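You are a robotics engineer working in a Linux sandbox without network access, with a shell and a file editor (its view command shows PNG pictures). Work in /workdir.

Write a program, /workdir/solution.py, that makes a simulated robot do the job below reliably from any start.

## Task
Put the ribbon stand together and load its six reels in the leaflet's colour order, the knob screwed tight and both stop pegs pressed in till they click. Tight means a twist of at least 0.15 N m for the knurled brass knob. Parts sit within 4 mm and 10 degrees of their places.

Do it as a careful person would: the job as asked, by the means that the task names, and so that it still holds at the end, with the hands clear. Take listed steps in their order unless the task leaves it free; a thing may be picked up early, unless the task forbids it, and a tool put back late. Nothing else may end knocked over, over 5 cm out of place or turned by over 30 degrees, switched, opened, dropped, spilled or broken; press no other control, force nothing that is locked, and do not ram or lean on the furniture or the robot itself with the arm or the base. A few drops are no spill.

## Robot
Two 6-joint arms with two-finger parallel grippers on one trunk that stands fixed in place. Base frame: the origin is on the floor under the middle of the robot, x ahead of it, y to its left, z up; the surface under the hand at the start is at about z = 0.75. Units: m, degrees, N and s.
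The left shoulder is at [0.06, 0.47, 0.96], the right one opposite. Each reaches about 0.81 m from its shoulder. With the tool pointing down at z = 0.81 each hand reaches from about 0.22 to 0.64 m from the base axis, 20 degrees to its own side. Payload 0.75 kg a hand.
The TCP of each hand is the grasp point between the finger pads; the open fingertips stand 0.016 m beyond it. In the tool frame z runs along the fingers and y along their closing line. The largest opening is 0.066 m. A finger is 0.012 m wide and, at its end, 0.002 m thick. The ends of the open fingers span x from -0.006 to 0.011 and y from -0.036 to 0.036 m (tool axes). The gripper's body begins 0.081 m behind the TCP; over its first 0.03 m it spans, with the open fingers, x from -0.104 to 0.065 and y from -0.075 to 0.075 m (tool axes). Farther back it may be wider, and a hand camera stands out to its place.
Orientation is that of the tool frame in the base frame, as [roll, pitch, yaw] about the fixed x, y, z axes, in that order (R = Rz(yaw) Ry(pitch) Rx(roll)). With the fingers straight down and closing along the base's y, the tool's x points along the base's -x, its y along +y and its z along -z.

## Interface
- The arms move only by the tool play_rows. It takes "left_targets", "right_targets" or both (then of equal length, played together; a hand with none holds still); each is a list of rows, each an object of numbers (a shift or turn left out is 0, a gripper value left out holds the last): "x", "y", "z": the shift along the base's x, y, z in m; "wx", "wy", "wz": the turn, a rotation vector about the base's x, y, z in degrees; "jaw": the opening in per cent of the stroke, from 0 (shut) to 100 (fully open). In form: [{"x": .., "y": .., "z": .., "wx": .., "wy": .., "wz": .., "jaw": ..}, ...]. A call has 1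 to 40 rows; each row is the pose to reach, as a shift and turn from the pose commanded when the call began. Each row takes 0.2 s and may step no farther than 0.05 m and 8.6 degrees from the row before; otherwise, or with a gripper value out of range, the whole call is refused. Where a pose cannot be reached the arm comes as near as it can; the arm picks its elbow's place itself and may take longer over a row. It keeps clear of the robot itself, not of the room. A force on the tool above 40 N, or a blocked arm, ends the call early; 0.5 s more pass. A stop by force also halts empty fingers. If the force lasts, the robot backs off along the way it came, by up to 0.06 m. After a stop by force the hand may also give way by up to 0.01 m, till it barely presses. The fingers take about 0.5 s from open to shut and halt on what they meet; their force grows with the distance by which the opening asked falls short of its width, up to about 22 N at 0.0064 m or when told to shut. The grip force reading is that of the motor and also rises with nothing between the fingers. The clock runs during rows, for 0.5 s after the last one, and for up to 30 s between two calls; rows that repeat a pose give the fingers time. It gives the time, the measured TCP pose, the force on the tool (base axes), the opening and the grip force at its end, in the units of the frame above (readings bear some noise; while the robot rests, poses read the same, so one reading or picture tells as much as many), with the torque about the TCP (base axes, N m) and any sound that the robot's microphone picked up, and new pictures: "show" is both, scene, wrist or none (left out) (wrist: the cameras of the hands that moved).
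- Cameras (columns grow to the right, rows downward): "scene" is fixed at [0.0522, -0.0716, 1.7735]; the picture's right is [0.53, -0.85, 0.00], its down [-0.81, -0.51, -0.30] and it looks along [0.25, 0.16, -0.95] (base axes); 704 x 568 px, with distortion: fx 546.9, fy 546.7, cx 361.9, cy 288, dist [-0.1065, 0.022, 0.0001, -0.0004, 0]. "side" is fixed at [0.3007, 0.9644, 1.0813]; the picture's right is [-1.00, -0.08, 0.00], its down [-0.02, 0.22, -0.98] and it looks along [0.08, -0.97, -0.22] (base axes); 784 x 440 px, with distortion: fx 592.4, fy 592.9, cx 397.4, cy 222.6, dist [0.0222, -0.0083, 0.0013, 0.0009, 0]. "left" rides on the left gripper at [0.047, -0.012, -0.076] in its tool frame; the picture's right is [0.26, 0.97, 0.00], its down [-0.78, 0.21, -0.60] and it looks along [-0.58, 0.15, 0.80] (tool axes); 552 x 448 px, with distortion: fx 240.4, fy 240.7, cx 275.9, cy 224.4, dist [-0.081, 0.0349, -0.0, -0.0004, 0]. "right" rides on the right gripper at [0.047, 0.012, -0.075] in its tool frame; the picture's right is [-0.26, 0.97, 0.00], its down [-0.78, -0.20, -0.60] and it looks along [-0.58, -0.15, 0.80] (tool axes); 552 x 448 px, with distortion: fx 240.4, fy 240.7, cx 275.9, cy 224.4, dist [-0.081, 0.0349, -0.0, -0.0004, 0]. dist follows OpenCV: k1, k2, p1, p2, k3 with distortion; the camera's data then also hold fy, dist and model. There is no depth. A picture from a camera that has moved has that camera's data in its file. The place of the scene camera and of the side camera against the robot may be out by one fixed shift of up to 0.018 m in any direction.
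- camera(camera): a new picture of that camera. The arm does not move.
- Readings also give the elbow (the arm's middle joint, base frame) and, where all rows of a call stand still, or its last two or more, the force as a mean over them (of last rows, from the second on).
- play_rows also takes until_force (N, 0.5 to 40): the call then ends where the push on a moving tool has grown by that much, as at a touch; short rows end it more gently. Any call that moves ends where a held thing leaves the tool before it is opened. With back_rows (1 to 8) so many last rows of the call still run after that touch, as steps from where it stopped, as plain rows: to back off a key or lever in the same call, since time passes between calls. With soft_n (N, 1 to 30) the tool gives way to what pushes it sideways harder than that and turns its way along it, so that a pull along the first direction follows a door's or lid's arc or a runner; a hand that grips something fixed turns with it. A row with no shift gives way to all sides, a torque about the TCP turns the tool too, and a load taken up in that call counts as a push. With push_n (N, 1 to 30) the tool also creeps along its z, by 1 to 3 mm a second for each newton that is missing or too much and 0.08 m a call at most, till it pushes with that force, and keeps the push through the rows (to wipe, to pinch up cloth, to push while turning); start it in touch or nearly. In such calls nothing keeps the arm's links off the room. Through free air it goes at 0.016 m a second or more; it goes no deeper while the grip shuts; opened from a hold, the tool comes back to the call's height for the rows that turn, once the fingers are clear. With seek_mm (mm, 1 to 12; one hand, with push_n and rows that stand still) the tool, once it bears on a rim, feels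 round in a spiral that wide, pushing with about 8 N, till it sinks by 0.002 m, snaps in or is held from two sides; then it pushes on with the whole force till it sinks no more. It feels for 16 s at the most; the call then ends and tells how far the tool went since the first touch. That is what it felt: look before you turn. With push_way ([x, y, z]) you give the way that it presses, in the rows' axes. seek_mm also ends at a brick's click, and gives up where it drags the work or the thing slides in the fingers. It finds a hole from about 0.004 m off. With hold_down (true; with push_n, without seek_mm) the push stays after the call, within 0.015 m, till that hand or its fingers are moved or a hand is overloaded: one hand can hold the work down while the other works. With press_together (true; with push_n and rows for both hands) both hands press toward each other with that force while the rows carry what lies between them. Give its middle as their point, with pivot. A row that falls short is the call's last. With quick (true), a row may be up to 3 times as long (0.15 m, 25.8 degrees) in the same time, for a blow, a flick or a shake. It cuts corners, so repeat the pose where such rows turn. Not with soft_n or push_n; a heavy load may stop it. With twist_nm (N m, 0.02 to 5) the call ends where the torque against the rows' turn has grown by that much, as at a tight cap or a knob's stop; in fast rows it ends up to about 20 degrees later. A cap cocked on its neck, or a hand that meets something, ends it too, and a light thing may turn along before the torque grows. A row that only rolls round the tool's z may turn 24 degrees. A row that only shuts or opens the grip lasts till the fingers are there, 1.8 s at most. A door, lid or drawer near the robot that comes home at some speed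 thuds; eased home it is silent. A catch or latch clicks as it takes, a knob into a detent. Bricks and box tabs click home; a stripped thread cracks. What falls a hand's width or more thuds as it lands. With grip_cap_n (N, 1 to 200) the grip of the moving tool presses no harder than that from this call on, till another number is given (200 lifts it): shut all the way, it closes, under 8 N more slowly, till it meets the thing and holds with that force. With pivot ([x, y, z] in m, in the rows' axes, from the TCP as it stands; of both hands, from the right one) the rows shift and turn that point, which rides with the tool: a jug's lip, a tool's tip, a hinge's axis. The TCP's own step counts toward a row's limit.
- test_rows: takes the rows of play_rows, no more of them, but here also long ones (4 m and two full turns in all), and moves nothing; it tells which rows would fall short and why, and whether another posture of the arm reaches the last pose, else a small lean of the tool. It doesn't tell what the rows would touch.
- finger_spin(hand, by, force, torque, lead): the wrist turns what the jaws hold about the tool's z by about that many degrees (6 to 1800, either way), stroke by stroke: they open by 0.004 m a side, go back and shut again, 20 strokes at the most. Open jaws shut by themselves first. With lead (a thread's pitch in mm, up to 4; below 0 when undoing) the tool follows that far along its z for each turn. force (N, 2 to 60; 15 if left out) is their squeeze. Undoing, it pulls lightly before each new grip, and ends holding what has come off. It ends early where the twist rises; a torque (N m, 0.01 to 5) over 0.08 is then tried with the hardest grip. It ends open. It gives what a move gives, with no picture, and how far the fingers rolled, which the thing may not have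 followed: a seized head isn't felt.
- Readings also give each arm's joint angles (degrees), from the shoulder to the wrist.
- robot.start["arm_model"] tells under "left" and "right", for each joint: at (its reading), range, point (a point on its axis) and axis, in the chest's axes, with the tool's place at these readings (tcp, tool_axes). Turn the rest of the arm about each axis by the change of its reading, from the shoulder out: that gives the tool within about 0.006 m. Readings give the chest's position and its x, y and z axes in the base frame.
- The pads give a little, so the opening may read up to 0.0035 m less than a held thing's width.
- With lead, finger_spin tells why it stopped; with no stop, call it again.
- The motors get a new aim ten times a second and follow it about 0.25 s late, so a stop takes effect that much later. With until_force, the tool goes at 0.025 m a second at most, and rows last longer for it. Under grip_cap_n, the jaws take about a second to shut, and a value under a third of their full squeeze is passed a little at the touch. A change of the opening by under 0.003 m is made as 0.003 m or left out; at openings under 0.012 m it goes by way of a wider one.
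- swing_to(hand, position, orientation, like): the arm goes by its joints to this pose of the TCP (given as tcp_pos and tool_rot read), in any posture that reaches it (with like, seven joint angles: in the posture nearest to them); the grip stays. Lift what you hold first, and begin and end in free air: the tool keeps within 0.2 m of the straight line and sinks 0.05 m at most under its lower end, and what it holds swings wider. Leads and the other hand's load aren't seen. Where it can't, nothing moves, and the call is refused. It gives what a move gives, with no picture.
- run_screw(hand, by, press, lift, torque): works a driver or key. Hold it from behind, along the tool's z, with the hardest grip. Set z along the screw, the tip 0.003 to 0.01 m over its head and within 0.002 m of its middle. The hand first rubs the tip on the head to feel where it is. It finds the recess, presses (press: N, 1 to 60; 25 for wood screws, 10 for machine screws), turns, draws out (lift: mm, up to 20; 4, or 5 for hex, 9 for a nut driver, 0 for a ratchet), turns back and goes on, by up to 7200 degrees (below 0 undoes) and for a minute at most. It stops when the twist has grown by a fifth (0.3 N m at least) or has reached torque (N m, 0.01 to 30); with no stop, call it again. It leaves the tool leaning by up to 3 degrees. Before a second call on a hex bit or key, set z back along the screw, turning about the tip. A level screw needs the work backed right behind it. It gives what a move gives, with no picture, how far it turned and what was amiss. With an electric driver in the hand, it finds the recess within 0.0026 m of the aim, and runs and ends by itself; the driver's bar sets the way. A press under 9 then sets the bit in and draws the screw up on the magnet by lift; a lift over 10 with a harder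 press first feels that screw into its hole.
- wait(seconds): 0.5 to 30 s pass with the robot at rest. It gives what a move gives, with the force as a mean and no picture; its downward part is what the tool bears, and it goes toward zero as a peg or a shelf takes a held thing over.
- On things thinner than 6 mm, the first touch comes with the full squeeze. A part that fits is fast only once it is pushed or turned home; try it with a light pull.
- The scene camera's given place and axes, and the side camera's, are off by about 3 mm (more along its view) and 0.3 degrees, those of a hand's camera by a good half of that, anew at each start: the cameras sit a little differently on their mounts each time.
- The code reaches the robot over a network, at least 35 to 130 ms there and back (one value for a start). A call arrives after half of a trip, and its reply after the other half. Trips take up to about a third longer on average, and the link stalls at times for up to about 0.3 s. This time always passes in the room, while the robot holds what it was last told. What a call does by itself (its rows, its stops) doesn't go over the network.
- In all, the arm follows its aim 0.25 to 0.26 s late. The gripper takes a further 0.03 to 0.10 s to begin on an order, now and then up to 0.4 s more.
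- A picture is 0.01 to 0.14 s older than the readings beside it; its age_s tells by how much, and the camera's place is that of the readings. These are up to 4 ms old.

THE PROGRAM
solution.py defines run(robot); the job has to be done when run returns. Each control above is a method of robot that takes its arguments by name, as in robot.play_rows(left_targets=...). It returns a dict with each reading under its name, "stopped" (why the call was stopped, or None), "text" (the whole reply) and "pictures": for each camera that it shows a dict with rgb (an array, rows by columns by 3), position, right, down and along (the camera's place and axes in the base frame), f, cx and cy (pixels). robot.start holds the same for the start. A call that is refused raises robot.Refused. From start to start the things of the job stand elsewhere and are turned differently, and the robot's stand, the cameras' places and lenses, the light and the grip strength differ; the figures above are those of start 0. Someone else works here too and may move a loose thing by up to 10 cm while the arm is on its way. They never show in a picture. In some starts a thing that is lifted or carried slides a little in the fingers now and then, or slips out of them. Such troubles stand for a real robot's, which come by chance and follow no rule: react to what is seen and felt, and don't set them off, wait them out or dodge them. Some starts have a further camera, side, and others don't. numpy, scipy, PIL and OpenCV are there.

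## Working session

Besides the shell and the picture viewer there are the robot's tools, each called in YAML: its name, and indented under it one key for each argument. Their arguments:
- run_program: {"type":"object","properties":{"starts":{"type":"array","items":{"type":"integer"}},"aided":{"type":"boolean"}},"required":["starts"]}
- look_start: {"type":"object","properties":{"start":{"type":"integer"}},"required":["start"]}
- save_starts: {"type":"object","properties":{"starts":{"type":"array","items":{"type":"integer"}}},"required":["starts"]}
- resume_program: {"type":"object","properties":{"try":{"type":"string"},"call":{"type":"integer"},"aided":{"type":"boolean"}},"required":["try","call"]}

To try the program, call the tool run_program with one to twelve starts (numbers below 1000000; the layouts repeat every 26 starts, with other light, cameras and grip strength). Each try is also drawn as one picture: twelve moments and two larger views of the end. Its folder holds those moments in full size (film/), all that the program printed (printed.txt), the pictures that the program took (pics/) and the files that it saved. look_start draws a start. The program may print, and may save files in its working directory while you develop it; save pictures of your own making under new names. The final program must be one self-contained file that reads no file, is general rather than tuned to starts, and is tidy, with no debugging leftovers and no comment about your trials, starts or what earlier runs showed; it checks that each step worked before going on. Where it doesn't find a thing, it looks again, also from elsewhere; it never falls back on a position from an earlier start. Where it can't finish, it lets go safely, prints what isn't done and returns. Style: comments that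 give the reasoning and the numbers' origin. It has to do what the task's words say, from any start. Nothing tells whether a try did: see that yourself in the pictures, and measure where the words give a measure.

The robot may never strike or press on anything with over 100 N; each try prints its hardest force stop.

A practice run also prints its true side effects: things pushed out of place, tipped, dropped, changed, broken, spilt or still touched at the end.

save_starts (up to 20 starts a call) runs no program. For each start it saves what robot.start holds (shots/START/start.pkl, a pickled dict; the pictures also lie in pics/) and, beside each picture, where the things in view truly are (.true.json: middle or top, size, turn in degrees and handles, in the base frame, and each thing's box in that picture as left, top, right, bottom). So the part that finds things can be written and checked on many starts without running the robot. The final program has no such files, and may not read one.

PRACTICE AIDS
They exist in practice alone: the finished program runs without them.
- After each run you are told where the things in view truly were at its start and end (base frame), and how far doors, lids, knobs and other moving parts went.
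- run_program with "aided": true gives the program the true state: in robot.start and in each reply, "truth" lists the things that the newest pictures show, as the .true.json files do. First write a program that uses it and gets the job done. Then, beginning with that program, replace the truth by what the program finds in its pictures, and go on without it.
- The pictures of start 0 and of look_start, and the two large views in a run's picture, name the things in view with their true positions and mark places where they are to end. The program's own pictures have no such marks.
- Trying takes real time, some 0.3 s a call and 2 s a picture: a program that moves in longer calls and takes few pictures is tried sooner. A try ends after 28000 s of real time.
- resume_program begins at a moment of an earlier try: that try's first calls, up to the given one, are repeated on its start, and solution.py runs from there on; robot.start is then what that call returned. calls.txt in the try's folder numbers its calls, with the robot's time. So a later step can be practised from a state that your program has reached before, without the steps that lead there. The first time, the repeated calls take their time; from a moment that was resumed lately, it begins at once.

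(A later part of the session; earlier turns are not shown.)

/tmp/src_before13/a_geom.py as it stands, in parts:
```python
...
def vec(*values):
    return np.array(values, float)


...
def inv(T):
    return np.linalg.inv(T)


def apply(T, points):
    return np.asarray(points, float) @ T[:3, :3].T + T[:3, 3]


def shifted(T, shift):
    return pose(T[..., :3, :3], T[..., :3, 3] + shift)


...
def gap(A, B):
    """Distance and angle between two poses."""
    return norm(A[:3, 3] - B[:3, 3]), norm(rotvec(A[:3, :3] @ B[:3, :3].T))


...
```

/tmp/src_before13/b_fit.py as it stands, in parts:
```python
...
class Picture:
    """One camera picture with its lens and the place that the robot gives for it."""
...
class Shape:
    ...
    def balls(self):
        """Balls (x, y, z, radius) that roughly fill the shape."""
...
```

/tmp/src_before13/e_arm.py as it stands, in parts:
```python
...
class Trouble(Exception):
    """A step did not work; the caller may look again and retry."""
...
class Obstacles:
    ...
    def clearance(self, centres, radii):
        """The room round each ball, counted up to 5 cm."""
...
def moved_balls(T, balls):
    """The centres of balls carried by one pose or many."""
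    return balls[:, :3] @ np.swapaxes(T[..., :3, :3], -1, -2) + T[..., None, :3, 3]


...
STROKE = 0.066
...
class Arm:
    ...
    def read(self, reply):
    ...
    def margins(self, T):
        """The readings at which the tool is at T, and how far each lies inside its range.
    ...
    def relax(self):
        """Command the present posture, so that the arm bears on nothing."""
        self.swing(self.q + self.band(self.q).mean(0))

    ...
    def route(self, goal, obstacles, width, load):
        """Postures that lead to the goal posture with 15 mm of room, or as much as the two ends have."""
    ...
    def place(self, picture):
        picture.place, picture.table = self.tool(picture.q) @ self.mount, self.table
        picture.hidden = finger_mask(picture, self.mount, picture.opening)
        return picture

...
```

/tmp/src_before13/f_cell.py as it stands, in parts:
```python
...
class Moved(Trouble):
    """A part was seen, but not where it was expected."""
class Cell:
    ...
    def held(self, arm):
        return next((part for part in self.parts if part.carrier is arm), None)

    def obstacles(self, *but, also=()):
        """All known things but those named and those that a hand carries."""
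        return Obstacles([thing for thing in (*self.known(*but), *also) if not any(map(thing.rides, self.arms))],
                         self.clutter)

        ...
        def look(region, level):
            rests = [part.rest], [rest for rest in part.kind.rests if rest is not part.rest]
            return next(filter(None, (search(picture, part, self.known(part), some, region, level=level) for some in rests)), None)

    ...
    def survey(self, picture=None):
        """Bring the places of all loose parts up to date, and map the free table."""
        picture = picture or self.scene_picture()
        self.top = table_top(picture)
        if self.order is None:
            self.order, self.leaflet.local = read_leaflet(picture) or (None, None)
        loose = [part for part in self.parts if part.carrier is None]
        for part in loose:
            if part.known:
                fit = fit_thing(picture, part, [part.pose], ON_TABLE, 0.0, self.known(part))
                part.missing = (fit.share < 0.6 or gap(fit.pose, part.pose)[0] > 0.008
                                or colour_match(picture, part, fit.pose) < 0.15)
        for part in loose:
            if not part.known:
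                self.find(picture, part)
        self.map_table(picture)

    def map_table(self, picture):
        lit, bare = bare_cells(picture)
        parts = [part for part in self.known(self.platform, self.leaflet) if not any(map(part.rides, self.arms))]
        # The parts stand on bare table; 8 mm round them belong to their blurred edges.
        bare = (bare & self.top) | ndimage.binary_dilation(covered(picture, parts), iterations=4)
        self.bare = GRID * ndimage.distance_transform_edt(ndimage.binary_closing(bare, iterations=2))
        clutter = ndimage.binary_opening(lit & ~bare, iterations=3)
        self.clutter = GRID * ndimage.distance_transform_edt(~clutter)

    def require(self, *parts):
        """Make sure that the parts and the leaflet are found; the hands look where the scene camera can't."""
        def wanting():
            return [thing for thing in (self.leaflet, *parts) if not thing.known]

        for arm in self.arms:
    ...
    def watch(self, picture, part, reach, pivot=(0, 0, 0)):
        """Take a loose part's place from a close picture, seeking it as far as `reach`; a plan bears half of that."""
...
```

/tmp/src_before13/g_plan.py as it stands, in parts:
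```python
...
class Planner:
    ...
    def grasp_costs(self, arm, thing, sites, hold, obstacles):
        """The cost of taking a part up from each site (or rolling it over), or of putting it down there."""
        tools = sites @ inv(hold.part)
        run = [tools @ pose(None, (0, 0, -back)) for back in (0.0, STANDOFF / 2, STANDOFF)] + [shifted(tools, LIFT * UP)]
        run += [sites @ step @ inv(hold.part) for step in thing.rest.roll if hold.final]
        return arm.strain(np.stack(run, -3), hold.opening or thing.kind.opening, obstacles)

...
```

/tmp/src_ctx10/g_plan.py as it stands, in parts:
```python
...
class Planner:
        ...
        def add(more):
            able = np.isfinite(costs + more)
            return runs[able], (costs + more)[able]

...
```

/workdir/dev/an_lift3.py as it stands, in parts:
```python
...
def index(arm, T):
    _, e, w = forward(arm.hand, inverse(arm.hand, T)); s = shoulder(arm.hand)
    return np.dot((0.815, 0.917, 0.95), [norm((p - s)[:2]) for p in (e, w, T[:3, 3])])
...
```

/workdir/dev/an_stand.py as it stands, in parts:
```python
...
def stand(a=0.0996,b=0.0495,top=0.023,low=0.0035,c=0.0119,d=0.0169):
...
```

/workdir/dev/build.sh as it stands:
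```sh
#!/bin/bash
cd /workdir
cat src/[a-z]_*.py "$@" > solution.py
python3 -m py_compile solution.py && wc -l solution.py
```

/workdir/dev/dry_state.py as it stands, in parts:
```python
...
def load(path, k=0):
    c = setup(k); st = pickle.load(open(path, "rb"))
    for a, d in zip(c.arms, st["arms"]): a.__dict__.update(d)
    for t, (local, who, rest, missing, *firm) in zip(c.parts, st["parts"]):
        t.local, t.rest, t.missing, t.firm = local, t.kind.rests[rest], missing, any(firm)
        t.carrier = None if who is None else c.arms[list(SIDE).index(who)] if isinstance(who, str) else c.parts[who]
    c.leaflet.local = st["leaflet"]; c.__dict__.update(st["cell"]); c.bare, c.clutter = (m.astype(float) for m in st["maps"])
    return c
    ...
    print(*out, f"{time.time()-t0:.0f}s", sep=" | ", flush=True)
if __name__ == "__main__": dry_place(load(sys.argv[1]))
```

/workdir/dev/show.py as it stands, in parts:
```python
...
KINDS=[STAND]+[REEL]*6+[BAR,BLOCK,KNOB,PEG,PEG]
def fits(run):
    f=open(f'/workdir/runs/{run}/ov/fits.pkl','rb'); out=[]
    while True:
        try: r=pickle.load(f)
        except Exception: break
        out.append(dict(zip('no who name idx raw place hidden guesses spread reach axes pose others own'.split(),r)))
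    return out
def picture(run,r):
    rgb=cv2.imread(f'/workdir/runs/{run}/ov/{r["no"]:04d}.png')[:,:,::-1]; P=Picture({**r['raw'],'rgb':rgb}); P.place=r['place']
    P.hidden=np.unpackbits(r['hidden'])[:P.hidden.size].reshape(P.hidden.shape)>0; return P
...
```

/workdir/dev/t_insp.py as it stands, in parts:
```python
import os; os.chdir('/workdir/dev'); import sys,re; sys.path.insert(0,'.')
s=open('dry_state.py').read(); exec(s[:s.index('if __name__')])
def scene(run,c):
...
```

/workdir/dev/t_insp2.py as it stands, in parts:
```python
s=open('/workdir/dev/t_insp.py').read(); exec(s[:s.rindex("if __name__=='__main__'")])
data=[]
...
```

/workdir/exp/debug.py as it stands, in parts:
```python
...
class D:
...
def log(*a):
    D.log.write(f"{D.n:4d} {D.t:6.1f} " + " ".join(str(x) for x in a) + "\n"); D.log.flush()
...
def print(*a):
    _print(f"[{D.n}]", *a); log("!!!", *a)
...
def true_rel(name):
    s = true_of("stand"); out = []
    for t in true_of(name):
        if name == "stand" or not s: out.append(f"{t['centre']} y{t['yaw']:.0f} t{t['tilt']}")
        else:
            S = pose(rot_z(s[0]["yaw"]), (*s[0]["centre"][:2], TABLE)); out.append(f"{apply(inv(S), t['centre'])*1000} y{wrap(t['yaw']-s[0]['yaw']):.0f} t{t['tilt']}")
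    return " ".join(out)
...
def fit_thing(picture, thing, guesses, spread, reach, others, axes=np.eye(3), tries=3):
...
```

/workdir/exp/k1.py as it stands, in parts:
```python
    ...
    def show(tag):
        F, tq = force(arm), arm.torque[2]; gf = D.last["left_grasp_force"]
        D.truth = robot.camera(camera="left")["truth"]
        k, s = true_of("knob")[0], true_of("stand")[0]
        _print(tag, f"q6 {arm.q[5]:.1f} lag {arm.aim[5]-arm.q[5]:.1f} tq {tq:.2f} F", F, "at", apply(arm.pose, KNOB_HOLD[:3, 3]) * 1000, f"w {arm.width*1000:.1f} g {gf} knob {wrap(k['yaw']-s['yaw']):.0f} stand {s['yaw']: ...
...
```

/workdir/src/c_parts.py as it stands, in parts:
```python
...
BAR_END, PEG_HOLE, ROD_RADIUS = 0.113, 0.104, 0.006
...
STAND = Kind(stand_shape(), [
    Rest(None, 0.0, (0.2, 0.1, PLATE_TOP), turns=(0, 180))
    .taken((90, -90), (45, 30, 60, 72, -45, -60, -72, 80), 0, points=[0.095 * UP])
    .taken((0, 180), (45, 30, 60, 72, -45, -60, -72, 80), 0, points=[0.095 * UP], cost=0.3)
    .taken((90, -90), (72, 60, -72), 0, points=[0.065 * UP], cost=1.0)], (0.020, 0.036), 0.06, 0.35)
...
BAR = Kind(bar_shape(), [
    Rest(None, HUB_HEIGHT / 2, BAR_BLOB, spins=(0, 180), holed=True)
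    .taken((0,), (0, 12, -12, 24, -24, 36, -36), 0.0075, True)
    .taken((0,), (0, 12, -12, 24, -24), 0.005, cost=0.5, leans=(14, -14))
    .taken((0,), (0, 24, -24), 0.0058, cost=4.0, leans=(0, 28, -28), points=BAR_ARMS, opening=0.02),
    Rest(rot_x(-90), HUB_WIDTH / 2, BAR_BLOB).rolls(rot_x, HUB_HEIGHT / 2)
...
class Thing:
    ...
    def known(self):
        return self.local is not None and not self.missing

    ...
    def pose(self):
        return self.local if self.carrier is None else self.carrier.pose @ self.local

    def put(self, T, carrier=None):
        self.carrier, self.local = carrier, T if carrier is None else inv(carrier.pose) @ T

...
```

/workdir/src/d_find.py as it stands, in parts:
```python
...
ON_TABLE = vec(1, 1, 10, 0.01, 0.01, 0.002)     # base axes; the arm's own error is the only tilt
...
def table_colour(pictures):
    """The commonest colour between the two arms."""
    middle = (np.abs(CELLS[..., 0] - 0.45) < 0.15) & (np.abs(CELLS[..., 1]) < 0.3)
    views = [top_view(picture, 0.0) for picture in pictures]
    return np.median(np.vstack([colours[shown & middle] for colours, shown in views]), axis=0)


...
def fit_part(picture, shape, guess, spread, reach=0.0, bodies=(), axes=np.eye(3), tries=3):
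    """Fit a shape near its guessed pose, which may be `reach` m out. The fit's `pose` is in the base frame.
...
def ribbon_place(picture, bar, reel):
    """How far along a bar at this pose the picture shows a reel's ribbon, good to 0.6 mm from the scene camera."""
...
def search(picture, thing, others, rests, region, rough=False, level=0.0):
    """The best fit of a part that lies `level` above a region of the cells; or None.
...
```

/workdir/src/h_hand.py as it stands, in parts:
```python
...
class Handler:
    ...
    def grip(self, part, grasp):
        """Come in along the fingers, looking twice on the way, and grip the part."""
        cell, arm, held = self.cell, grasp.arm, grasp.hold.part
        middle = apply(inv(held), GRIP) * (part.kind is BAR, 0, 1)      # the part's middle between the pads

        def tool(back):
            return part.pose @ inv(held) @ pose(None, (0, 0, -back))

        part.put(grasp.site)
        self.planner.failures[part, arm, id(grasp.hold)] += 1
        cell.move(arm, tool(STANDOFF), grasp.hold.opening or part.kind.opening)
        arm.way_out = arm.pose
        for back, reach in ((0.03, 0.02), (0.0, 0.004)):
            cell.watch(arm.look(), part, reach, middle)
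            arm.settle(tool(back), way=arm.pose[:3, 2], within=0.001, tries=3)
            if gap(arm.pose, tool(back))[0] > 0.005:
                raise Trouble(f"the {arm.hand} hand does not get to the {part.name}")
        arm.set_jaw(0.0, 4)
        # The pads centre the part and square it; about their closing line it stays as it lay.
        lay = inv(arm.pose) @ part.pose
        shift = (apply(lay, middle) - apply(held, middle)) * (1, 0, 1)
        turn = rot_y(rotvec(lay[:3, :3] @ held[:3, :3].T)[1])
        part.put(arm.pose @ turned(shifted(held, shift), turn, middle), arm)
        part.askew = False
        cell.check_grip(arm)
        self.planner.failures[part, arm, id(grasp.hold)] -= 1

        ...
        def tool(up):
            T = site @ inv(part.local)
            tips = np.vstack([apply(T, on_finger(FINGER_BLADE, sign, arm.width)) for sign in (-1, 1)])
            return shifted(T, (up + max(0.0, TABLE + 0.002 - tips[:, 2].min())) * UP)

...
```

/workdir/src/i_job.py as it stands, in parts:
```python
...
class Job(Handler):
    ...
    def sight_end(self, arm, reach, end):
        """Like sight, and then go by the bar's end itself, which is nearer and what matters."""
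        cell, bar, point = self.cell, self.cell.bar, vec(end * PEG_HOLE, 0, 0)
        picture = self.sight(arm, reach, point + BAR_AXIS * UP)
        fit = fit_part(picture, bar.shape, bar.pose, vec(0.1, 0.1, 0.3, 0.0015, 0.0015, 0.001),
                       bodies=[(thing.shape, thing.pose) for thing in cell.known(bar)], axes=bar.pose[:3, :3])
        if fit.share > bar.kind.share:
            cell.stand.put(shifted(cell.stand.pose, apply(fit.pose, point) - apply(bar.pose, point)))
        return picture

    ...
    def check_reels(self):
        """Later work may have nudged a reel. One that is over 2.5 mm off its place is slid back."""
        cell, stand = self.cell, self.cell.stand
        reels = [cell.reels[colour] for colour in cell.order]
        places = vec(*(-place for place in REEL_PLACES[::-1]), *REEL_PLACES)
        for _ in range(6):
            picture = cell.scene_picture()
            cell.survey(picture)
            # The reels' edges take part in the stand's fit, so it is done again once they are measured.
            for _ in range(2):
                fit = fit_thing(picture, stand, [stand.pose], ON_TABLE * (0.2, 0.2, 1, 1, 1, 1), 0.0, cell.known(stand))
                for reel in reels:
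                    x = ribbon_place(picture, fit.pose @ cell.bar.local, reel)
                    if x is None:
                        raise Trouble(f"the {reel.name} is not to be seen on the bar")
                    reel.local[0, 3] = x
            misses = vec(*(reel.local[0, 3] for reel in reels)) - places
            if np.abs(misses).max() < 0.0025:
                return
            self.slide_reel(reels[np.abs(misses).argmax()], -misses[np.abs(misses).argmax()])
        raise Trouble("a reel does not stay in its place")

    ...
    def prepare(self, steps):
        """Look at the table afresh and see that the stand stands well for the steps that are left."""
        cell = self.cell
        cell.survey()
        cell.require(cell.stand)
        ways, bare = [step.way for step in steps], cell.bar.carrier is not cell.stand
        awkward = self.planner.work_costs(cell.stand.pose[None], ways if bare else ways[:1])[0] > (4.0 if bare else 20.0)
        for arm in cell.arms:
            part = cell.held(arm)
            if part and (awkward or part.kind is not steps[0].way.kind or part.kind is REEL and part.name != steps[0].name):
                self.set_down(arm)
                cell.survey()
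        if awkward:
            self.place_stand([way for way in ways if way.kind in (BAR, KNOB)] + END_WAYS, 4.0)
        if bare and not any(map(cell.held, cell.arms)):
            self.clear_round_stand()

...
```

```bash
cd /workdir/dev; cat > /tmp/t3.py <<'EOF'
import os; os.chdir('/workdir/dev'); import sys; sys.path.insert(0,'.')
s=open('dry_state.py').read(); exec(s[:s.index('if __name__')])
import show
run='/workdir/runs/054_start231'; c=load(run+'/ov/state_0698.pkl')
print([ (k,c.reels[k].local[:3,3].round(4)) for k in c.order])
for n in (752,785,941):
    f=f'{run}/pics/{n}_scene.json'; d=json.load(open(f)); d['rgb']=cv2.imread(f[:-5]+'.png')[:,:,::-1]; P=Picture(d); P.place=P.place@c.scene_error; P.table=table_colour([P])
    fit=fit_thing(P,c.stand,[c.stand.pose],ON_TABLE*(.2,.2,1,1,1,1),0.0,c.known(c.stand))
    print(n,[round(1000*(ribbon_place(P,fit.pose@c.bar.local,c.reels[k]) or 0),1) for k in c.order], fit.pose[:3,3].round(4))
F=show.fits('054_start231')
for no in (756,760,915,921):
    r=[r for r in F if r['no']==no and r['name']=='stand'][0]; P=show.picture('054_start231',r); P.table=c.arms[1].table
    print(no,[round(1000*(ribbon_place(P,r['pose']@c.bar.local,c.reels[k]) or 0),1) for k in c.order], r['pose'][:3,3].round(4), r['guesses'][0][:3,3].round(4))
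EOF
python3 /tmp/t3.py
```

```text
[('purple', array([-0.08,  0.  , -0.  ])), ('blue', array([-0.06,  0.  , -0.  ])), ('green', array([-0.03,  0.  , -0.  ])), ('yellow', array([ 0.03,  0.  , -0.  ])), ('pink', array([ 0.06,  0.  , -0.  ])), ('red', array([ 0.08,  0.  , -0.  ]))]
752 [np.float64(-79.7), np.float64(-54.4), np.float64(-27.5), np.float64(29.4), np.float64(54.3), np.float64(81.2)] [0.43 0.09 0.75]
785 [np.float64(-79.7), np.float64(-54.5), np.float64(-27.6), np.float64(29.3), np.float64(54.3), np.float64(81.1)] [0.43 0.09 0.75]
941 [np.float64(-79.5), np.float64(-54.4), np.float64(-27.7), np.float64(25.1), np.float64(49.4), np.float64(73.5)] [0.43 0.09 0.75]
756 [np.float64(-76.4), np.float64(-51.0), np.float64(-23.7), np.float64(29.5), np.float64(53.6), np.float64(77.9)] [0.43 0.09 0.75] [0.43 0.09 0.75]
760 [np.float64(-77.0), np.float64(-51.3), np.float64(-24.0), np.float64(29.9), np.float64(54.2), np.float64(78.4)] [0.43 0.09 0.75] [0.43 0.09 0.75]
915 [np.float64(-78.1), np.float64(-51.4), np.float64(-22.8), np.float64(32.7), np.float64(57.6), np.float64(82.7)] [0.43 0.09 0.75] [0.43 0.09 0.75]
921 [np.float64(-82.8), np.float64(-55.9), np.float64(-27.1), np.float64(28.8), np.float64(54.0), np.float64(79.3)] [0.43 0.09 0.75] [0.43 0.1  0.75]
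```

```bash
cd /workdir/dev; python3 - <<'EOF'
import json
d=json.load(open('/workdir/runs/054_start231/pics/804_right.json')); print({k:v for k,v in d.items() if k not in('rgb',)})
EOF
cat > /tmp/t4.py <<'EOF'
import os; os.chdir('/workdir/dev'); import sys; sys.path.insert(0,'.')
s=open('dry_state.py').read(); exec(s[:s.index('if __name__')])
import show
np.set_printoptions(precision=1,suppress=True,linewidth=200)
run='/workdir/runs/054_start231'; c=load(run+'/ov/state_0698.pkl'); a=c.arms[1]
F=show.fits('054_start231'); r=[r for r in F if r['no']==752][0]
T=r['place']@inv(a.mount); a.q=a.margins(T)[0]; a.width=0.0117; peg=next(p for p in c.pegs if p.carrier is None); peg.put(r['pose'],a); print(a.q)
goal=vec(36.2,29.3,106.1,105.7,46.1,49.8)
load_=np.column_stack([moved_balls(peg.local,peg.shape.balls),peg.shape.balls[:,3]]); ob=c.obstacles()
cs=a.route(goal,ob,a.width,load_)
for p,q in zip(cs,cs[1:]):
    for s in np.linspace(0,1,2 if np.abs(p-q).max()<15 else 12)[1:]:
        x=p+(q-p)*s; ce,ra=a.balls(x,a.width,load_); cl=ob.clearance(ce,ra)
        print(x, apply(inv(c.bar.pose),a.tool(x)[:3,3])*1000, f"{cl.min()*1000:.0f}", cl.argmin())
    print('--')
EOF
python3 /tmp/t4.py
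```

```text
{'position': [0.3433, -0.0549, 0.8737], 'right': [0.2343, 0.9662, 0.1077], 'down': [0.5215, -0.2184, 0.8248], 'along': [0.8205, -0.137, -0.555], 'f': 240.4, 'cx': 275.9, 'cy': 224.4, 'fy': 240.7, 'dist': [-0.081, 0.0349, -0.0, -0.0004, 0], 'model': 'radial', 'age_s': 0.023}
[ 54.4  38.2  82.1 -21.2  48.6  66.8]
[ 54.4  35.9  81.1 -20.2  51.8  65.3] [162.4   7.2 -27.7] 21 14
--
[ 54.4  33.8  79.6 -19.4  55.2  63.8] [162.4   7.2  -2.7] 28 10
--
[ 54.4  31.9  77.7 -18.6  58.7  62.4] [162.4   7.2  22.3] 37 9
--
[ 54.4  30.4  75.4 -17.9  62.4  61.1] [162.4   7.2  47.3] 48 8
--
[ 54.4  29.1  72.5 -17.4  66.3  59.7] [162.4   7.2  72.3] 50 0
--
[ 53.5  29.2  71.8 -14.4  66.7  60.6] [161.6   7.   73.5] 50 0
--
[ 52.6  29.2  71.3 -11.5  66.9  61.5] [160.8   6.8  74.8] 50 0
--
[51.7 29.1 70.8 -8.6 67.1 62.5] [160.1   6.6  76. ] 50 0
--
[50.8 29.  70.5 -5.7 67.1 63.5] [159.3   6.3  77.3] 50 0
--
[49.8 28.9 70.4 -2.8 67.1 64.5] [158.5   6.1  78.5] 50 0
--
[48.9 28.8 70.4  0.1 66.9 65.6] [157.8   5.9  79.8] 50 0
--
[48.  28.7 70.5  3.  66.7 66.6] [157.    5.7  81. ] 50 0
--
[47.1 28.5 70.8  5.9 66.3 67.6] [156.2   5.5  82.3] 50 0
--
[46.2 28.2 71.2  8.8 65.8 68.6] [155.5   5.2  83.5] 50 0
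--
[45.3 28.  71.8 11.7 65.2 69.6] [154.7   5.   84.8] 50 0
--
[44.4 27.7 72.5 14.6 64.5 70.5] [153.9   4.8  86. ] 50 0
--
[43.6 27.4 73.3 17.6 63.8 71.4] [153.2   4.6  87.3] 50 0
--
[42.8 27.1 74.2 20.6 62.9 72.2] [152.4   4.4  88.5] 50 0
--
[42.  26.7 75.3 23.6 62.  72.9] [151.6   4.1  89.8] 50 0
--
[41.2 26.3 76.4 26.7 61.  73.5] [150.9   3.9  91. ] 50 0
--
[40.5 26.  77.6 29.8 59.9 74. ] [150.1   3.7  92.3] 50 0
--
[39.8 25.6 79.  33.  58.8 74.5] [149.4   3.5  93.5] 50 0
--
[39.1 25.2 80.4 36.3 57.7 74.8] [148.6   3.3  94.8] 50 0
--
[38.5 24.8 81.8 39.7 56.5 75. ] [147.8   3.   96. ] 50 0
--
[38.  24.4 83.4 43.1 55.3 75.1] [147.1   2.8  97.3] 50 0
--
[37.5 24.  84.9 46.7 54.1 75.1] [146.3   2.6  98.5] 50 0
--
[37.  23.6 86.6 50.3 53.  74.9] [145.5   2.4  99.8] 50 0
--
[36.6 23.2 88.2 54.1 51.8 74.6] [144.8   2.2 101. ] 50 0
--
[36.3 22.8 89.9 58.  50.7 74.1] [144.    1.9 102.3] 50 0
--
[36.  22.4 91.6 62.  49.6 73.6] [143.2   1.7 103.5] 50 0
--
[35.8 22.1 93.3 66.2 48.5 72.9] [142.5   1.5 104.8] 50 0
--
[35.7 21.7 95.  70.5 47.5 72. ] [141.7   1.3 106. ] 50 0
--
[35.6 21.4 96.7 75.  46.6 71. ] [140.9   1.1 107.3] 50 0
--
[35.6 21.1 98.4 79.6 45.8 69.9] [140.2   0.8 108.5] 50 0
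--
[ 35.7  20.8 100.1  84.4  45.1  68.7] [139.4   0.6 109.8] 50 0
--
[ 35.9  20.6 101.7  89.3  44.5  67.4] [138.6   0.4 111. ] 50 0
--
[ 36.2  20.4 103.4  94.3  43.9  66. ] [137.9   0.2 112.3] 50 0
--
[ 36.2  23.1 104.7  98.4  44.4  60.3] [137.9   0.2  87.3] 50 0
--
[ 36.2  26.1 105.6 102.2  45.2  54.9] [137.9   0.2  62.3] 34 33
--
[ 36.2  29.3 106.1 105.7  46.1  49.8] [137.9   0.2  37.3] 19 33
--
```

```bash
cd /workdir; cat > /tmp/e5.py <<'EOF'
import sys; sys.path.insert(0,'/workdir/dev'); from sub import sub
sub('src/f_cell.py','''        self.map_table(picture)

''','''        self.map_table(picture)
        self.measure_reels(picture)

    def measure_reels(self, picture):
        """Bring the places of the reels on the bar up to date; gives those that the picture shows there."""
        stand, seen = self.stand, []
        if stand.known:
            fit = fit_thing(picture, stand, [stand.pose], ON_TABLE * (0.2, 0.2, 1, 1, 1, 1), 0.0, self.known(stand))
            for reel in self.reels.values():
                x = ribbon_place(picture, fit.pose @ self.bar.local, reel) if reel.firm else None
                if x is not None:
                    reel.local[0, 3] = x
                    seen.append(reel)
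        return seen

''')
s=open('src/i_job.py').read()
a=s.index("            # The reels' edges take part in the stand's fit"); b=s.index("            misses = vec(*(reel.local")
s=s[:a]+'''            # The reels' edges take part in the stand's fit, so a second round is more exact.
            if len(cell.measure_reels(picture)) < len(reels):
                raise Trouble("not all reels are to be seen on the bar")
'''+s[b:]
s=s.replace('''        cell, stand = self.cell, self.cell.stand
        reels = [cell''','''        cell = self.cell
        reels = [cell''')
open('src/i_job.py','w').write(s)
sub('src/h_hand.py','''        def tool(back):
            return part.pose @ inv(held) @ pose(None, (0, 0, -back))

''','''        def tool(back):
            return part.pose @ inv(held) @ pose(None, (0, 0, -back))

        def cost(site):
            return self.planner.grasp_costs(arm, part, site[None], grasp.hold, cell.obstacles(part))[0]

''')
sub('src/h_hand.py','''            cell.watch(arm.look(), part, reach, middle)
''','''            cell.watch(arm.look(), part, reach, middle)
            # Following a part that lies a few degrees otherwise swings the wide gripper by centimetres.
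            if np.greater(gap(part.pose, grasp.site), (0.004, 3.0)).any() and cost(part.pose) > cost(grasp.site) + 1.5:
                raise Moved(f"the {part.name} does not lie as planned")
''')
EOF
python3 /tmp/e5.py; dev/build.sh exp/debug.py; cat > dev/t_end.py <<'EOF'
import os; os.chdir('/workdir/dev'); import sys,re; sys.path.insert(0,'.')
from show import *
np.set_printoptions(precision=1,suppress=True,linewidth=200)
cases=[]
for f in sorted(sum([glob.glob(f'/workdir/runs/{r}_start*/log.txt') for r in ('042','043','045','053','054')],[])):
    run=f.split('/')[3]; F=None; k=0
    for l in open(f):
        if 'travel' in l: k=0
        if 'sight stop peg' in l and 'TRUE' in l:
            v=[np.array(x.split(),float) for x in re.findall(r'\[([^\]]*)\]',l)]; t=[x for x in v[3:] if x[2]>138]; no=int(l.split()[0]); k+=1
            if not t: continue
            F=F or fits(run); rs={r['name']:r for r in F if r['no']==no}
            if 'stand' in rs and 'stop peg' in rs: cases.append((run,no,k,rs['stand'],rs['stop peg'],(t[0]+(0,0,5.2))/1000))
def bar_fit(P,r,S,guesses,spread,reach):
    others=[(i,S@inv(r['own'])@W if rides else W) for i,W,rides in r['others'] if i>=0]
    B=[W for i,W in others if i==7][0]; bod=[(KINDS[i].shape,W) for i,W in others if i!=7]+[(STAND.shape,S)]
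    fs=[fit_part(P,BAR.shape,shifted(B,g*B[:3,0]),spread,reach,bodies=bod,axes=B[:3,:3]) for g in guesses]
    return B,max(fs,key=lambda f:f.amount)
sp=vec(0.1,0.1,0.3,0.0015,0.0015,0.001)
V=dict(old=((0,),sp,0),g3=((0,-.004,.004),sp,0),g5=((0,-.003,.003,-.006,.006),sp,0),r6=((0,),sp*(1,1,1,2,1,1),0.006))
if __name__=='__main__':
  for name,(g,s,re_) in V.items():
   for off in (0,0.004,-0.004):
    E={1:[],2:[]}
    for run,no,k,r,pg,t in cases:
        P=picture(run,r); S=shifted(r['pose'],off*r['pose'][:3,0]*np.sign(t[0])); B,f=bar_fit(P,r,S,g,s,re_); pt=vec(np.sign(t[0])*PEG_HOLE,0,0)
        if f.share>0.4: S=shifted(S,apply(f.pose,pt)-apply(B,pt))
        e=(apply(inv(S),pg['pose'][:3,3])-t)*1000*(np.sign(t[0]),1,1); E[min(k,2)].append(e)
    print(name,off,*[f"| {len(e)} med {np.median(e,0)} sd {np.std(e,0)} big {(np.abs(np.array(e)[:,0]-0.5)>2.5).sum()}" for e in E.values()],flush=True)
EOF
python3 dev/t_end.py
```

```text
2828 solution.py
old 0 | 59 med [0.5 0.2 0.8] sd [1.7 1.2 1. ] big 4 | 59 med [ 0.4 -0.1  0.5] sd [1.7 0.8 1.2] big 3
old 0.004 | 59 med [-1.2 -0.   0.1] sd [1.8 1.1 1.1] big 18 | 59 med [-0.2 -0.  -0.4] sd [1.4 0.7 1.4] big 7
old -0.004 | 59 med [5.  0.4 0.7] sd [1.9 1.4 1.2] big 54 | 59 med [4.4 0.1 1.2] sd [2.8 0.9 1.1] big 40
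g3 0 | 59 med [-0.5  0.1  0.4] sd [2.2 1.1 1.2] big 9 | 59 med [ 0.  -0.  -0.2] sd [1.3 0.7 1.3] big 2
g3 0.004 | 59 med [-2.8  0.   0.5] sd [2.9 1.  1.1] big 32 | 59 med [-0.  -0.1 -0.3] sd [1.3 0.7 1.3] big 1
g3 -0.004 | 59 med [0.8 0.  0.7] sd [3.1 1.3 1. ] big 20 | 59 med [ 0.4 -0.1  0.5] sd [2.6 0.8 1.2] big 3
g5 0 | 59 med [-0.4  0.2  0.5] sd [3.5 1.3 1.2] big 18 | 59 med [ 0.1 -0.1  0.2] sd [1.3 0.7 1.2] big 1
g5 0.004 | 59 med [-3.   0.   0.3] sd [3.7 1.2 1.2] big 36 | 59 med [ 0.  -0.1 -0.2] sd [1.2 0.7 1.2] big 1
g5 -0.004 | 59 med [0.2 0.2 0.6] sd [3.2 1.4 1. ] big 14 | 59 med [ 0.3 -0.1  0.1] sd [1.3 0.8 1.2] big 3
r6 0 | 59 med [ 0.4 -0.   0.7] sd [2.3 1.5 1. ] big 11 | 59 med [ 0.3 -0.1  0.3] sd [1.2 0.8 1.2] big 1
r6 0.004 | 59 med [-0.8  0.2  0.7] sd [2.8 1.3 1. ] big 22 | 59 med [ 0.1 -0.1  0.1] sd [1.2 0.7 1.2] big 1
r6 -0.004 | 59 med [4.6 0.  0.7] sd [3.1 1.5 1. ] big 39 | 59 med [ 0.5 -0.1  0.6] sd [3.  1.  1.1] big 4
```

```bash
cd /workdir; cat > /tmp/e6.py <<'EOF'
import sys; sys.path.insert(0,'/workdir/dev'); from sub import sub
sub('src/i_job.py','''        fit = fit_part(picture, bar.shape, bar.pose, vec(0.1, 0.1, 0.3, 0.0015, 0.0015, 0.001),
                       bodies=[(thing.shape, thing.pose) for thing in cell.known(bar)], axes=bar.pose[:3, :3])
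''','''        bodies, axes = [(thing.shape, thing.pose) for thing in cell.known(bar)], bar.pose[:3, :3]
        # Only right over it does the hand see enough of the end to seek it along the bar.
        fit = max((fit_part(picture, bar.shape, shifted(bar.pose, shift * axes[:, 0]),
                            vec(0.1, 0.1, 0.3, 0.0015, 0.0015, 0.001), 0.0, bodies, axes)
                   for shift in ((0.0,) if reach > 0.01 else (0.0, -0.003, 0.003, -0.006, 0.006))), key=lambda fit: fit.amount)
''')
EOF
python3 /tmp/e6.py; cat > exp/slip.py <<'EOF'


# ======================= development only: open the jaws once in mid-carry =======================
class S: plan = None; count = Counter(); done = 0
_play = Arm.play
def slip_play(self, commands, jaw=None, **options):
    part = self.cell.held(self)
    if S.plan is None:
        g = np.random.default_rng(int(abs(self.cell.robot.start["left_tcp_pos"][0] + self.cell.robot.start["right_tcp_pos"][1] * 7) * 1e5) + SLIP_SEED); S.g = g
        S.plan = {kind: int(g.integers(0, top)) for kind, top in SLIP_KINDS.items()}; log("slip plan", S.plan)
    if part and part.kind is not STAND and not options and len(commands) > 4 and np.abs(commands[-1] - self.aim).max() > 1:
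        name = part.name.split()[-1]; k = S.count[name]; S.count[name] += 1
        if S.plan.get(name) == k:
            n = int(S.g.integers(2, len(commands))); _play(self, commands[:n]); w = self.width
            print("FORCED SLIP", part.name, (part.pose[:3, 3] * 1000).round(), "rel stand", (apply(inv(self.cell.stand.pose), part.pose[:3, 3]) * 1000).round())
            _play(self, [self.aim] * 4, jaw=min(STROKE, w + 0.012)); _play(self, [self.aim] * 5, jaw=0.0)
            D.truth = self.cell.robot.camera(camera="scene").get("truth", []); D.n += 1; print("  lies", true_rel(part.name))
            self.relax()
            raise Trouble("the arm was stopped: the held thing left the tool")
    return _play(self, commands, jaw, **options)
Arm.play = slip_play
SLIP_SEED = 0
SLIP_KINDS = dict(reel=20, peg=6)
EOF
grep -h -B2 -A3 "left the\|leaves\|slipped" runs/04[235]_start*/log.txt | cut -c1-220 | head -40
```

```text
 209  365.6   held knob 0.0216 [-0.6 -0.2 -2.6] [ 0.1  1.6 -0. ]
 209  365.6 PUT knob [265.   50.  758.5] 105
 210  368.1   >> play_rows ['heard: thud', 'stopped in row 7 (right hand): the held thing left the tool; the commanded pose is now the measured one']
 211  368.9 !!! knob: the right arm was stopped: stopped in row 7 (right hand): the held thing left the tool; the commanded pose is now the measured one
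 211  368.9 === STEP knob cpu 72
 213  374.5   travel right 2 miss [-1.1  0.3 -0.6] q [-19.8 -15.2 100.3  -0.3  85.    0.2]
 214  374.5     find knob True [ 572.  -202.2  758.4] 0 pic 214
--
 112  229.1     fit measure_hold cross bar pic 112 share 0.97 n 177 off [ 0.1 -0.1  0.4] [ 0.1 -0.4  0.1]
 112  229.1   held cross bar 0.0195 [ 0.8  0.1 -0. ] [-0.4  0.3 -0.1]
 113  232.0   >> play_rows ['heard: thud', 'stopped in row 8 (left hand): the held thing left the tool; the commanded pose is now the measured one']
 114  232.8 !!! cross bar: the left arm was stopped: stopped in row 8 (left hand): the held thing left the tool; the commanded pose is now the measured one
 114  232.8 === STEP cross bar cpu 63
 115  237.2   travel left 1 miss [-0.7 -0.6  0.6] q [-19.9 -15.   99.9   0.   85.3  -0. ]
 116  237.2     find cross bar True [303.8  56.7 758.1] 0 pic 116
--
 197  345.3   settle True 3 [-0.1  0.1  0.5] 0.2 q [65.5 48.7 70.1 -2.1 59.3  3.6]
 198  346.9   jaw (0.0, 4) 0.022
 199  349.1   >> play_rows ['stopped in row 6 (left hand): the held thing left the tool; the commanded pose is now the measured one']
 200  350.0 !!! knob: the left arm was stopped: stopped in row 6 (left hand): the held thing left the tool; the commanded pose is now the measured one
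 200  350.0 === STEP knob cpu 68
 202  356.6   travel left 2 miss [-0.3 -0.2  0.2] q [-19.9 -15.3 100.2  -0.1  84.7  -0. ]
 203  356.6     find knob True [286.3  -3.3 758.6] 0 pic 203
--
 124  226.1   settle True 5 [ 0.6 -0.1  0.1] 0.3 q [ 46.   22.7 121.6   0.   36.1 -89. ]
 125  227.6   jaw (0.0, 4) 0.0216
 126  229.6   >> play_rows ['stopped in row 5 (left hand): the held thing left the tool; the commanded pose is now the measured one']
 127  230.4 !!! knob: the left arm was stopped: stopped in row 5 (left hand): the held thing left the tool; the commanded pose is now the measured one
 127  230.4 === STEP knob cpu 62
 129  238.1   travel left 2 miss [-0.6 -1.3  0.7] q [-19.9 -15.2 100.1   0.2  85.    0. ]
 130  238.1     find knob True [299.6 222.3 758.4] 0 pic 130
--
  59  157.0   settle True 3 [-0.2  0.2 -0.1] 0.2 q [ 67.9  46.   74.8  -3.   58.9 -23.7]
  60  158.6   jaw (0.0, 4) 0.0195
  61  161.5   >> play_rows ['stopped in row 8 (left hand): the held thing left the tool; the commanded pose is now the measured one']
  62  162.3 !!! cross bar: the left arm was stopped: stopped in row 8 (left hand): the held thing left the tool; the commanded pose is now the measured one
  62  162.3 === STEP cross bar cpu 67
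  64  168.9   travel left 2 miss [0.6 0.9 1. ] q [-20.3 -15.   99.8   0.2  85.   -0.2]
  65  168.9     find cross bar True [319.4  -1.8 757.7] 0 pic 65
```

```bash
cd /workdir; python3 - <<'EOF'
import glob,re,os
seen=set(); n=set()
for f in sorted(glob.glob('/workdir/runs/*/log.txt')):
    run=f.split('/')[3]; L=open(f).read().split('\n'); picks=[]; 
    if len(L)>100 and 'calibrated' in ''.join(L[:80]): n.add(run.split('start')[1])
    for i,l in enumerate(L):
        if ' PICK ' in l or ' SLIDE ' in l: picks.append(l.split()[2:5])
        if 'jaw (0.0' in l: tj=float(l.split()[1])
        if '>>' in l and 'left the tool' in l and picks:
            print(run,l.split()[0],'pick#',len(picks),picks[-1],f'dt {float(l.split()[1])-tj:.1f}', re.search(r'row \d+',l).group(0), 'thud' in l, [p[1][:4] if p[0]=='PICK' else 'S' for p in picks])
print(len(n))
EOF
```

```text
031_start13 211 pick# 3 ['PICK', 'knob', 'left'] dt 5.9 row 1 False ['cros', 'knob', 'knob']Traceback (most recent call last):
  File "<stdin>", line 10, in <module>
AttributeError: 'NoneType' object has no attribute 'group'
```

```bash
cd /workdir; cat > dev/slips.py <<'EOF'
import glob,re,os
seen=set(); n=set()
for f in sorted(glob.glob('/workdir/runs/*/log.txt')):
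    run=f.split('/')[3]; L=open(f).read().split('\n'); picks=[]; 
    if len(L)>100 and 'calibrated' in ''.join(L[:80]): n.add(run.split('start')[1])
    for i,l in enumerate(L):
        if ' PICK ' in l or ' SLIDE ' in l: picks.append(l.split()[2:5])
        if 'jaw (0.0' in l: tj=float(l.split()[1])
        if '>>' in l and 'left the tool' in l and picks:
            print(run,l.split()[0],'pick#',len(picks),picks[-1],f'dt {float(l.split()[1])-tj:.1f}', re.findall(r'row \d+',l), 'thud' in l, [p[1][:4] if p[0]=='PICK' else 'S' for p in picks][-5:])
print(len(n))
EOF
python3 dev/slips.py
```

```text
031_start13 211 pick# 3 ['PICK', 'knob', 'left'] dt 5.9 ['row 1'] False ['cros', 'knob', 'knob']
031_start13 291 pick# 3 ['PICK', 'knob', 'left'] dt 8.6 [] False ['cros', 'knob', 'knob']
031_start13 335 pick# 3 ['PICK', 'knob', 'left'] dt 3.9 ['row 2'] False ['cros', 'knob', 'knob']
031_start13 358 pick# 3 ['PICK', 'knob', 'left'] dt 3.8 ['row 2'] False ['cros', 'knob', 'knob']
031_start13 378 pick# 3 ['PICK', 'knob', 'left'] dt 3.4 ['row 2'] False ['cros', 'knob', 'knob']
031_start13 397 pick# 3 ['PICK', 'knob', 'left'] dt 2.8 ['row 1'] False ['cros', 'knob', 'knob']
031_start13 439 pick# 3 ['PICK', 'knob', 'left'] dt 3.6 ['row 1'] False ['cros', 'knob', 'knob']
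031_start13 457 pick# 3 ['PICK', 'knob', 'left'] dt 2.6 ['row 1'] False ['cros', 'knob', 'knob']
031_start13 502 pick# 3 ['PICK', 'knob', 'left'] dt 3.3 ['row 2'] False ['cros', 'knob', 'knob']
031_start13 520 pick# 3 ['PICK', 'knob', 'left'] dt 2.1 [] False ['cros', 'knob', 'knob']
031_start13 582 pick# 3 ['PICK', 'knob', 'left'] dt 3.6 ['row 1'] False ['cros', 'knob', 'knob']
031_start24 100 pick# 3 ['PICK', 'knob', 'left'] dt 2.2 ['row 6'] False ['stan', 'cros', 'knob']
031_start24 328 pick# 4 ['PICK', 'knob', 'left'] dt 2.8 ['row 2'] False ['stan', 'cros', 'knob', 'knob']
031_start24 347 pick# 4 ['PICK', 'knob', 'left'] dt 3.1 ['row 2'] False ['stan', 'cros', 'knob', 'knob']
031_start24 371 pick# 4 ['PICK', 'knob', 'left'] dt 3.5 ['row 1'] False ['stan', 'cros', 'knob', 'knob']
032_start0 676 pick# 14 ['PICK', 'stop', 'peg'] dt 100.7 ['row 7'] False ['purp', 'purp', 'red', 'red', 'stop']
032_start0 743 pick# 17 ['PICK', 'stop', 'peg'] dt 28.5 ['row 6'] True ['red', 'stop', 'stop', 'stop', 'stop']
035_start36 96 pick# 3 ['PICK', 'knob', 'right'] dt 6.2 ['row 15'] False ['stan', 'cros', 'knob']
038_start2 696 pick# 8 ['PICK', 'stop', 'peg'] dt 7.9 ['row 21'] False ['cros', 'knob', 'stop', 'stop', 'stop']
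043_start61 210 pick# 6 ['PICK', 'knob', 'right'] dt 4.7 ['row 7'] True ['cros', 'S', 'cros', 'cros', 'knob']
043_start64 113 pick# 4 ['PICK', 'cross', 'bar'] dt 5.1 ['row 8'] True ['purp', 'blue', 'S', 'cros']
043_start64 199 pick# 7 ['PICK', 'knob', 'left'] dt 2.2 ['row 6'] False ['S', 'cros', 'cros', 'knob', 'knob']
045_start57 126 pick# 3 ['PICK', 'knob', 'left'] dt 2.0 ['row 5'] False ['cros', 'cros', 'knob']
045_start76 61 pick# 2 ['PICK', 'cross', 'bar'] dt 2.9 ['row 8'] False ['S', 'cros']
55
```

```bash
cd /workdir; sed -i 's/^SLIP_KINDS = .*/SLIP_KINDS = dict(bar=3, knob=3, reel=16, peg=4)/' exp/slip.py; dev/build.sh exp/debug.py exp/slip.py
```

```text
2854 solution.py
```

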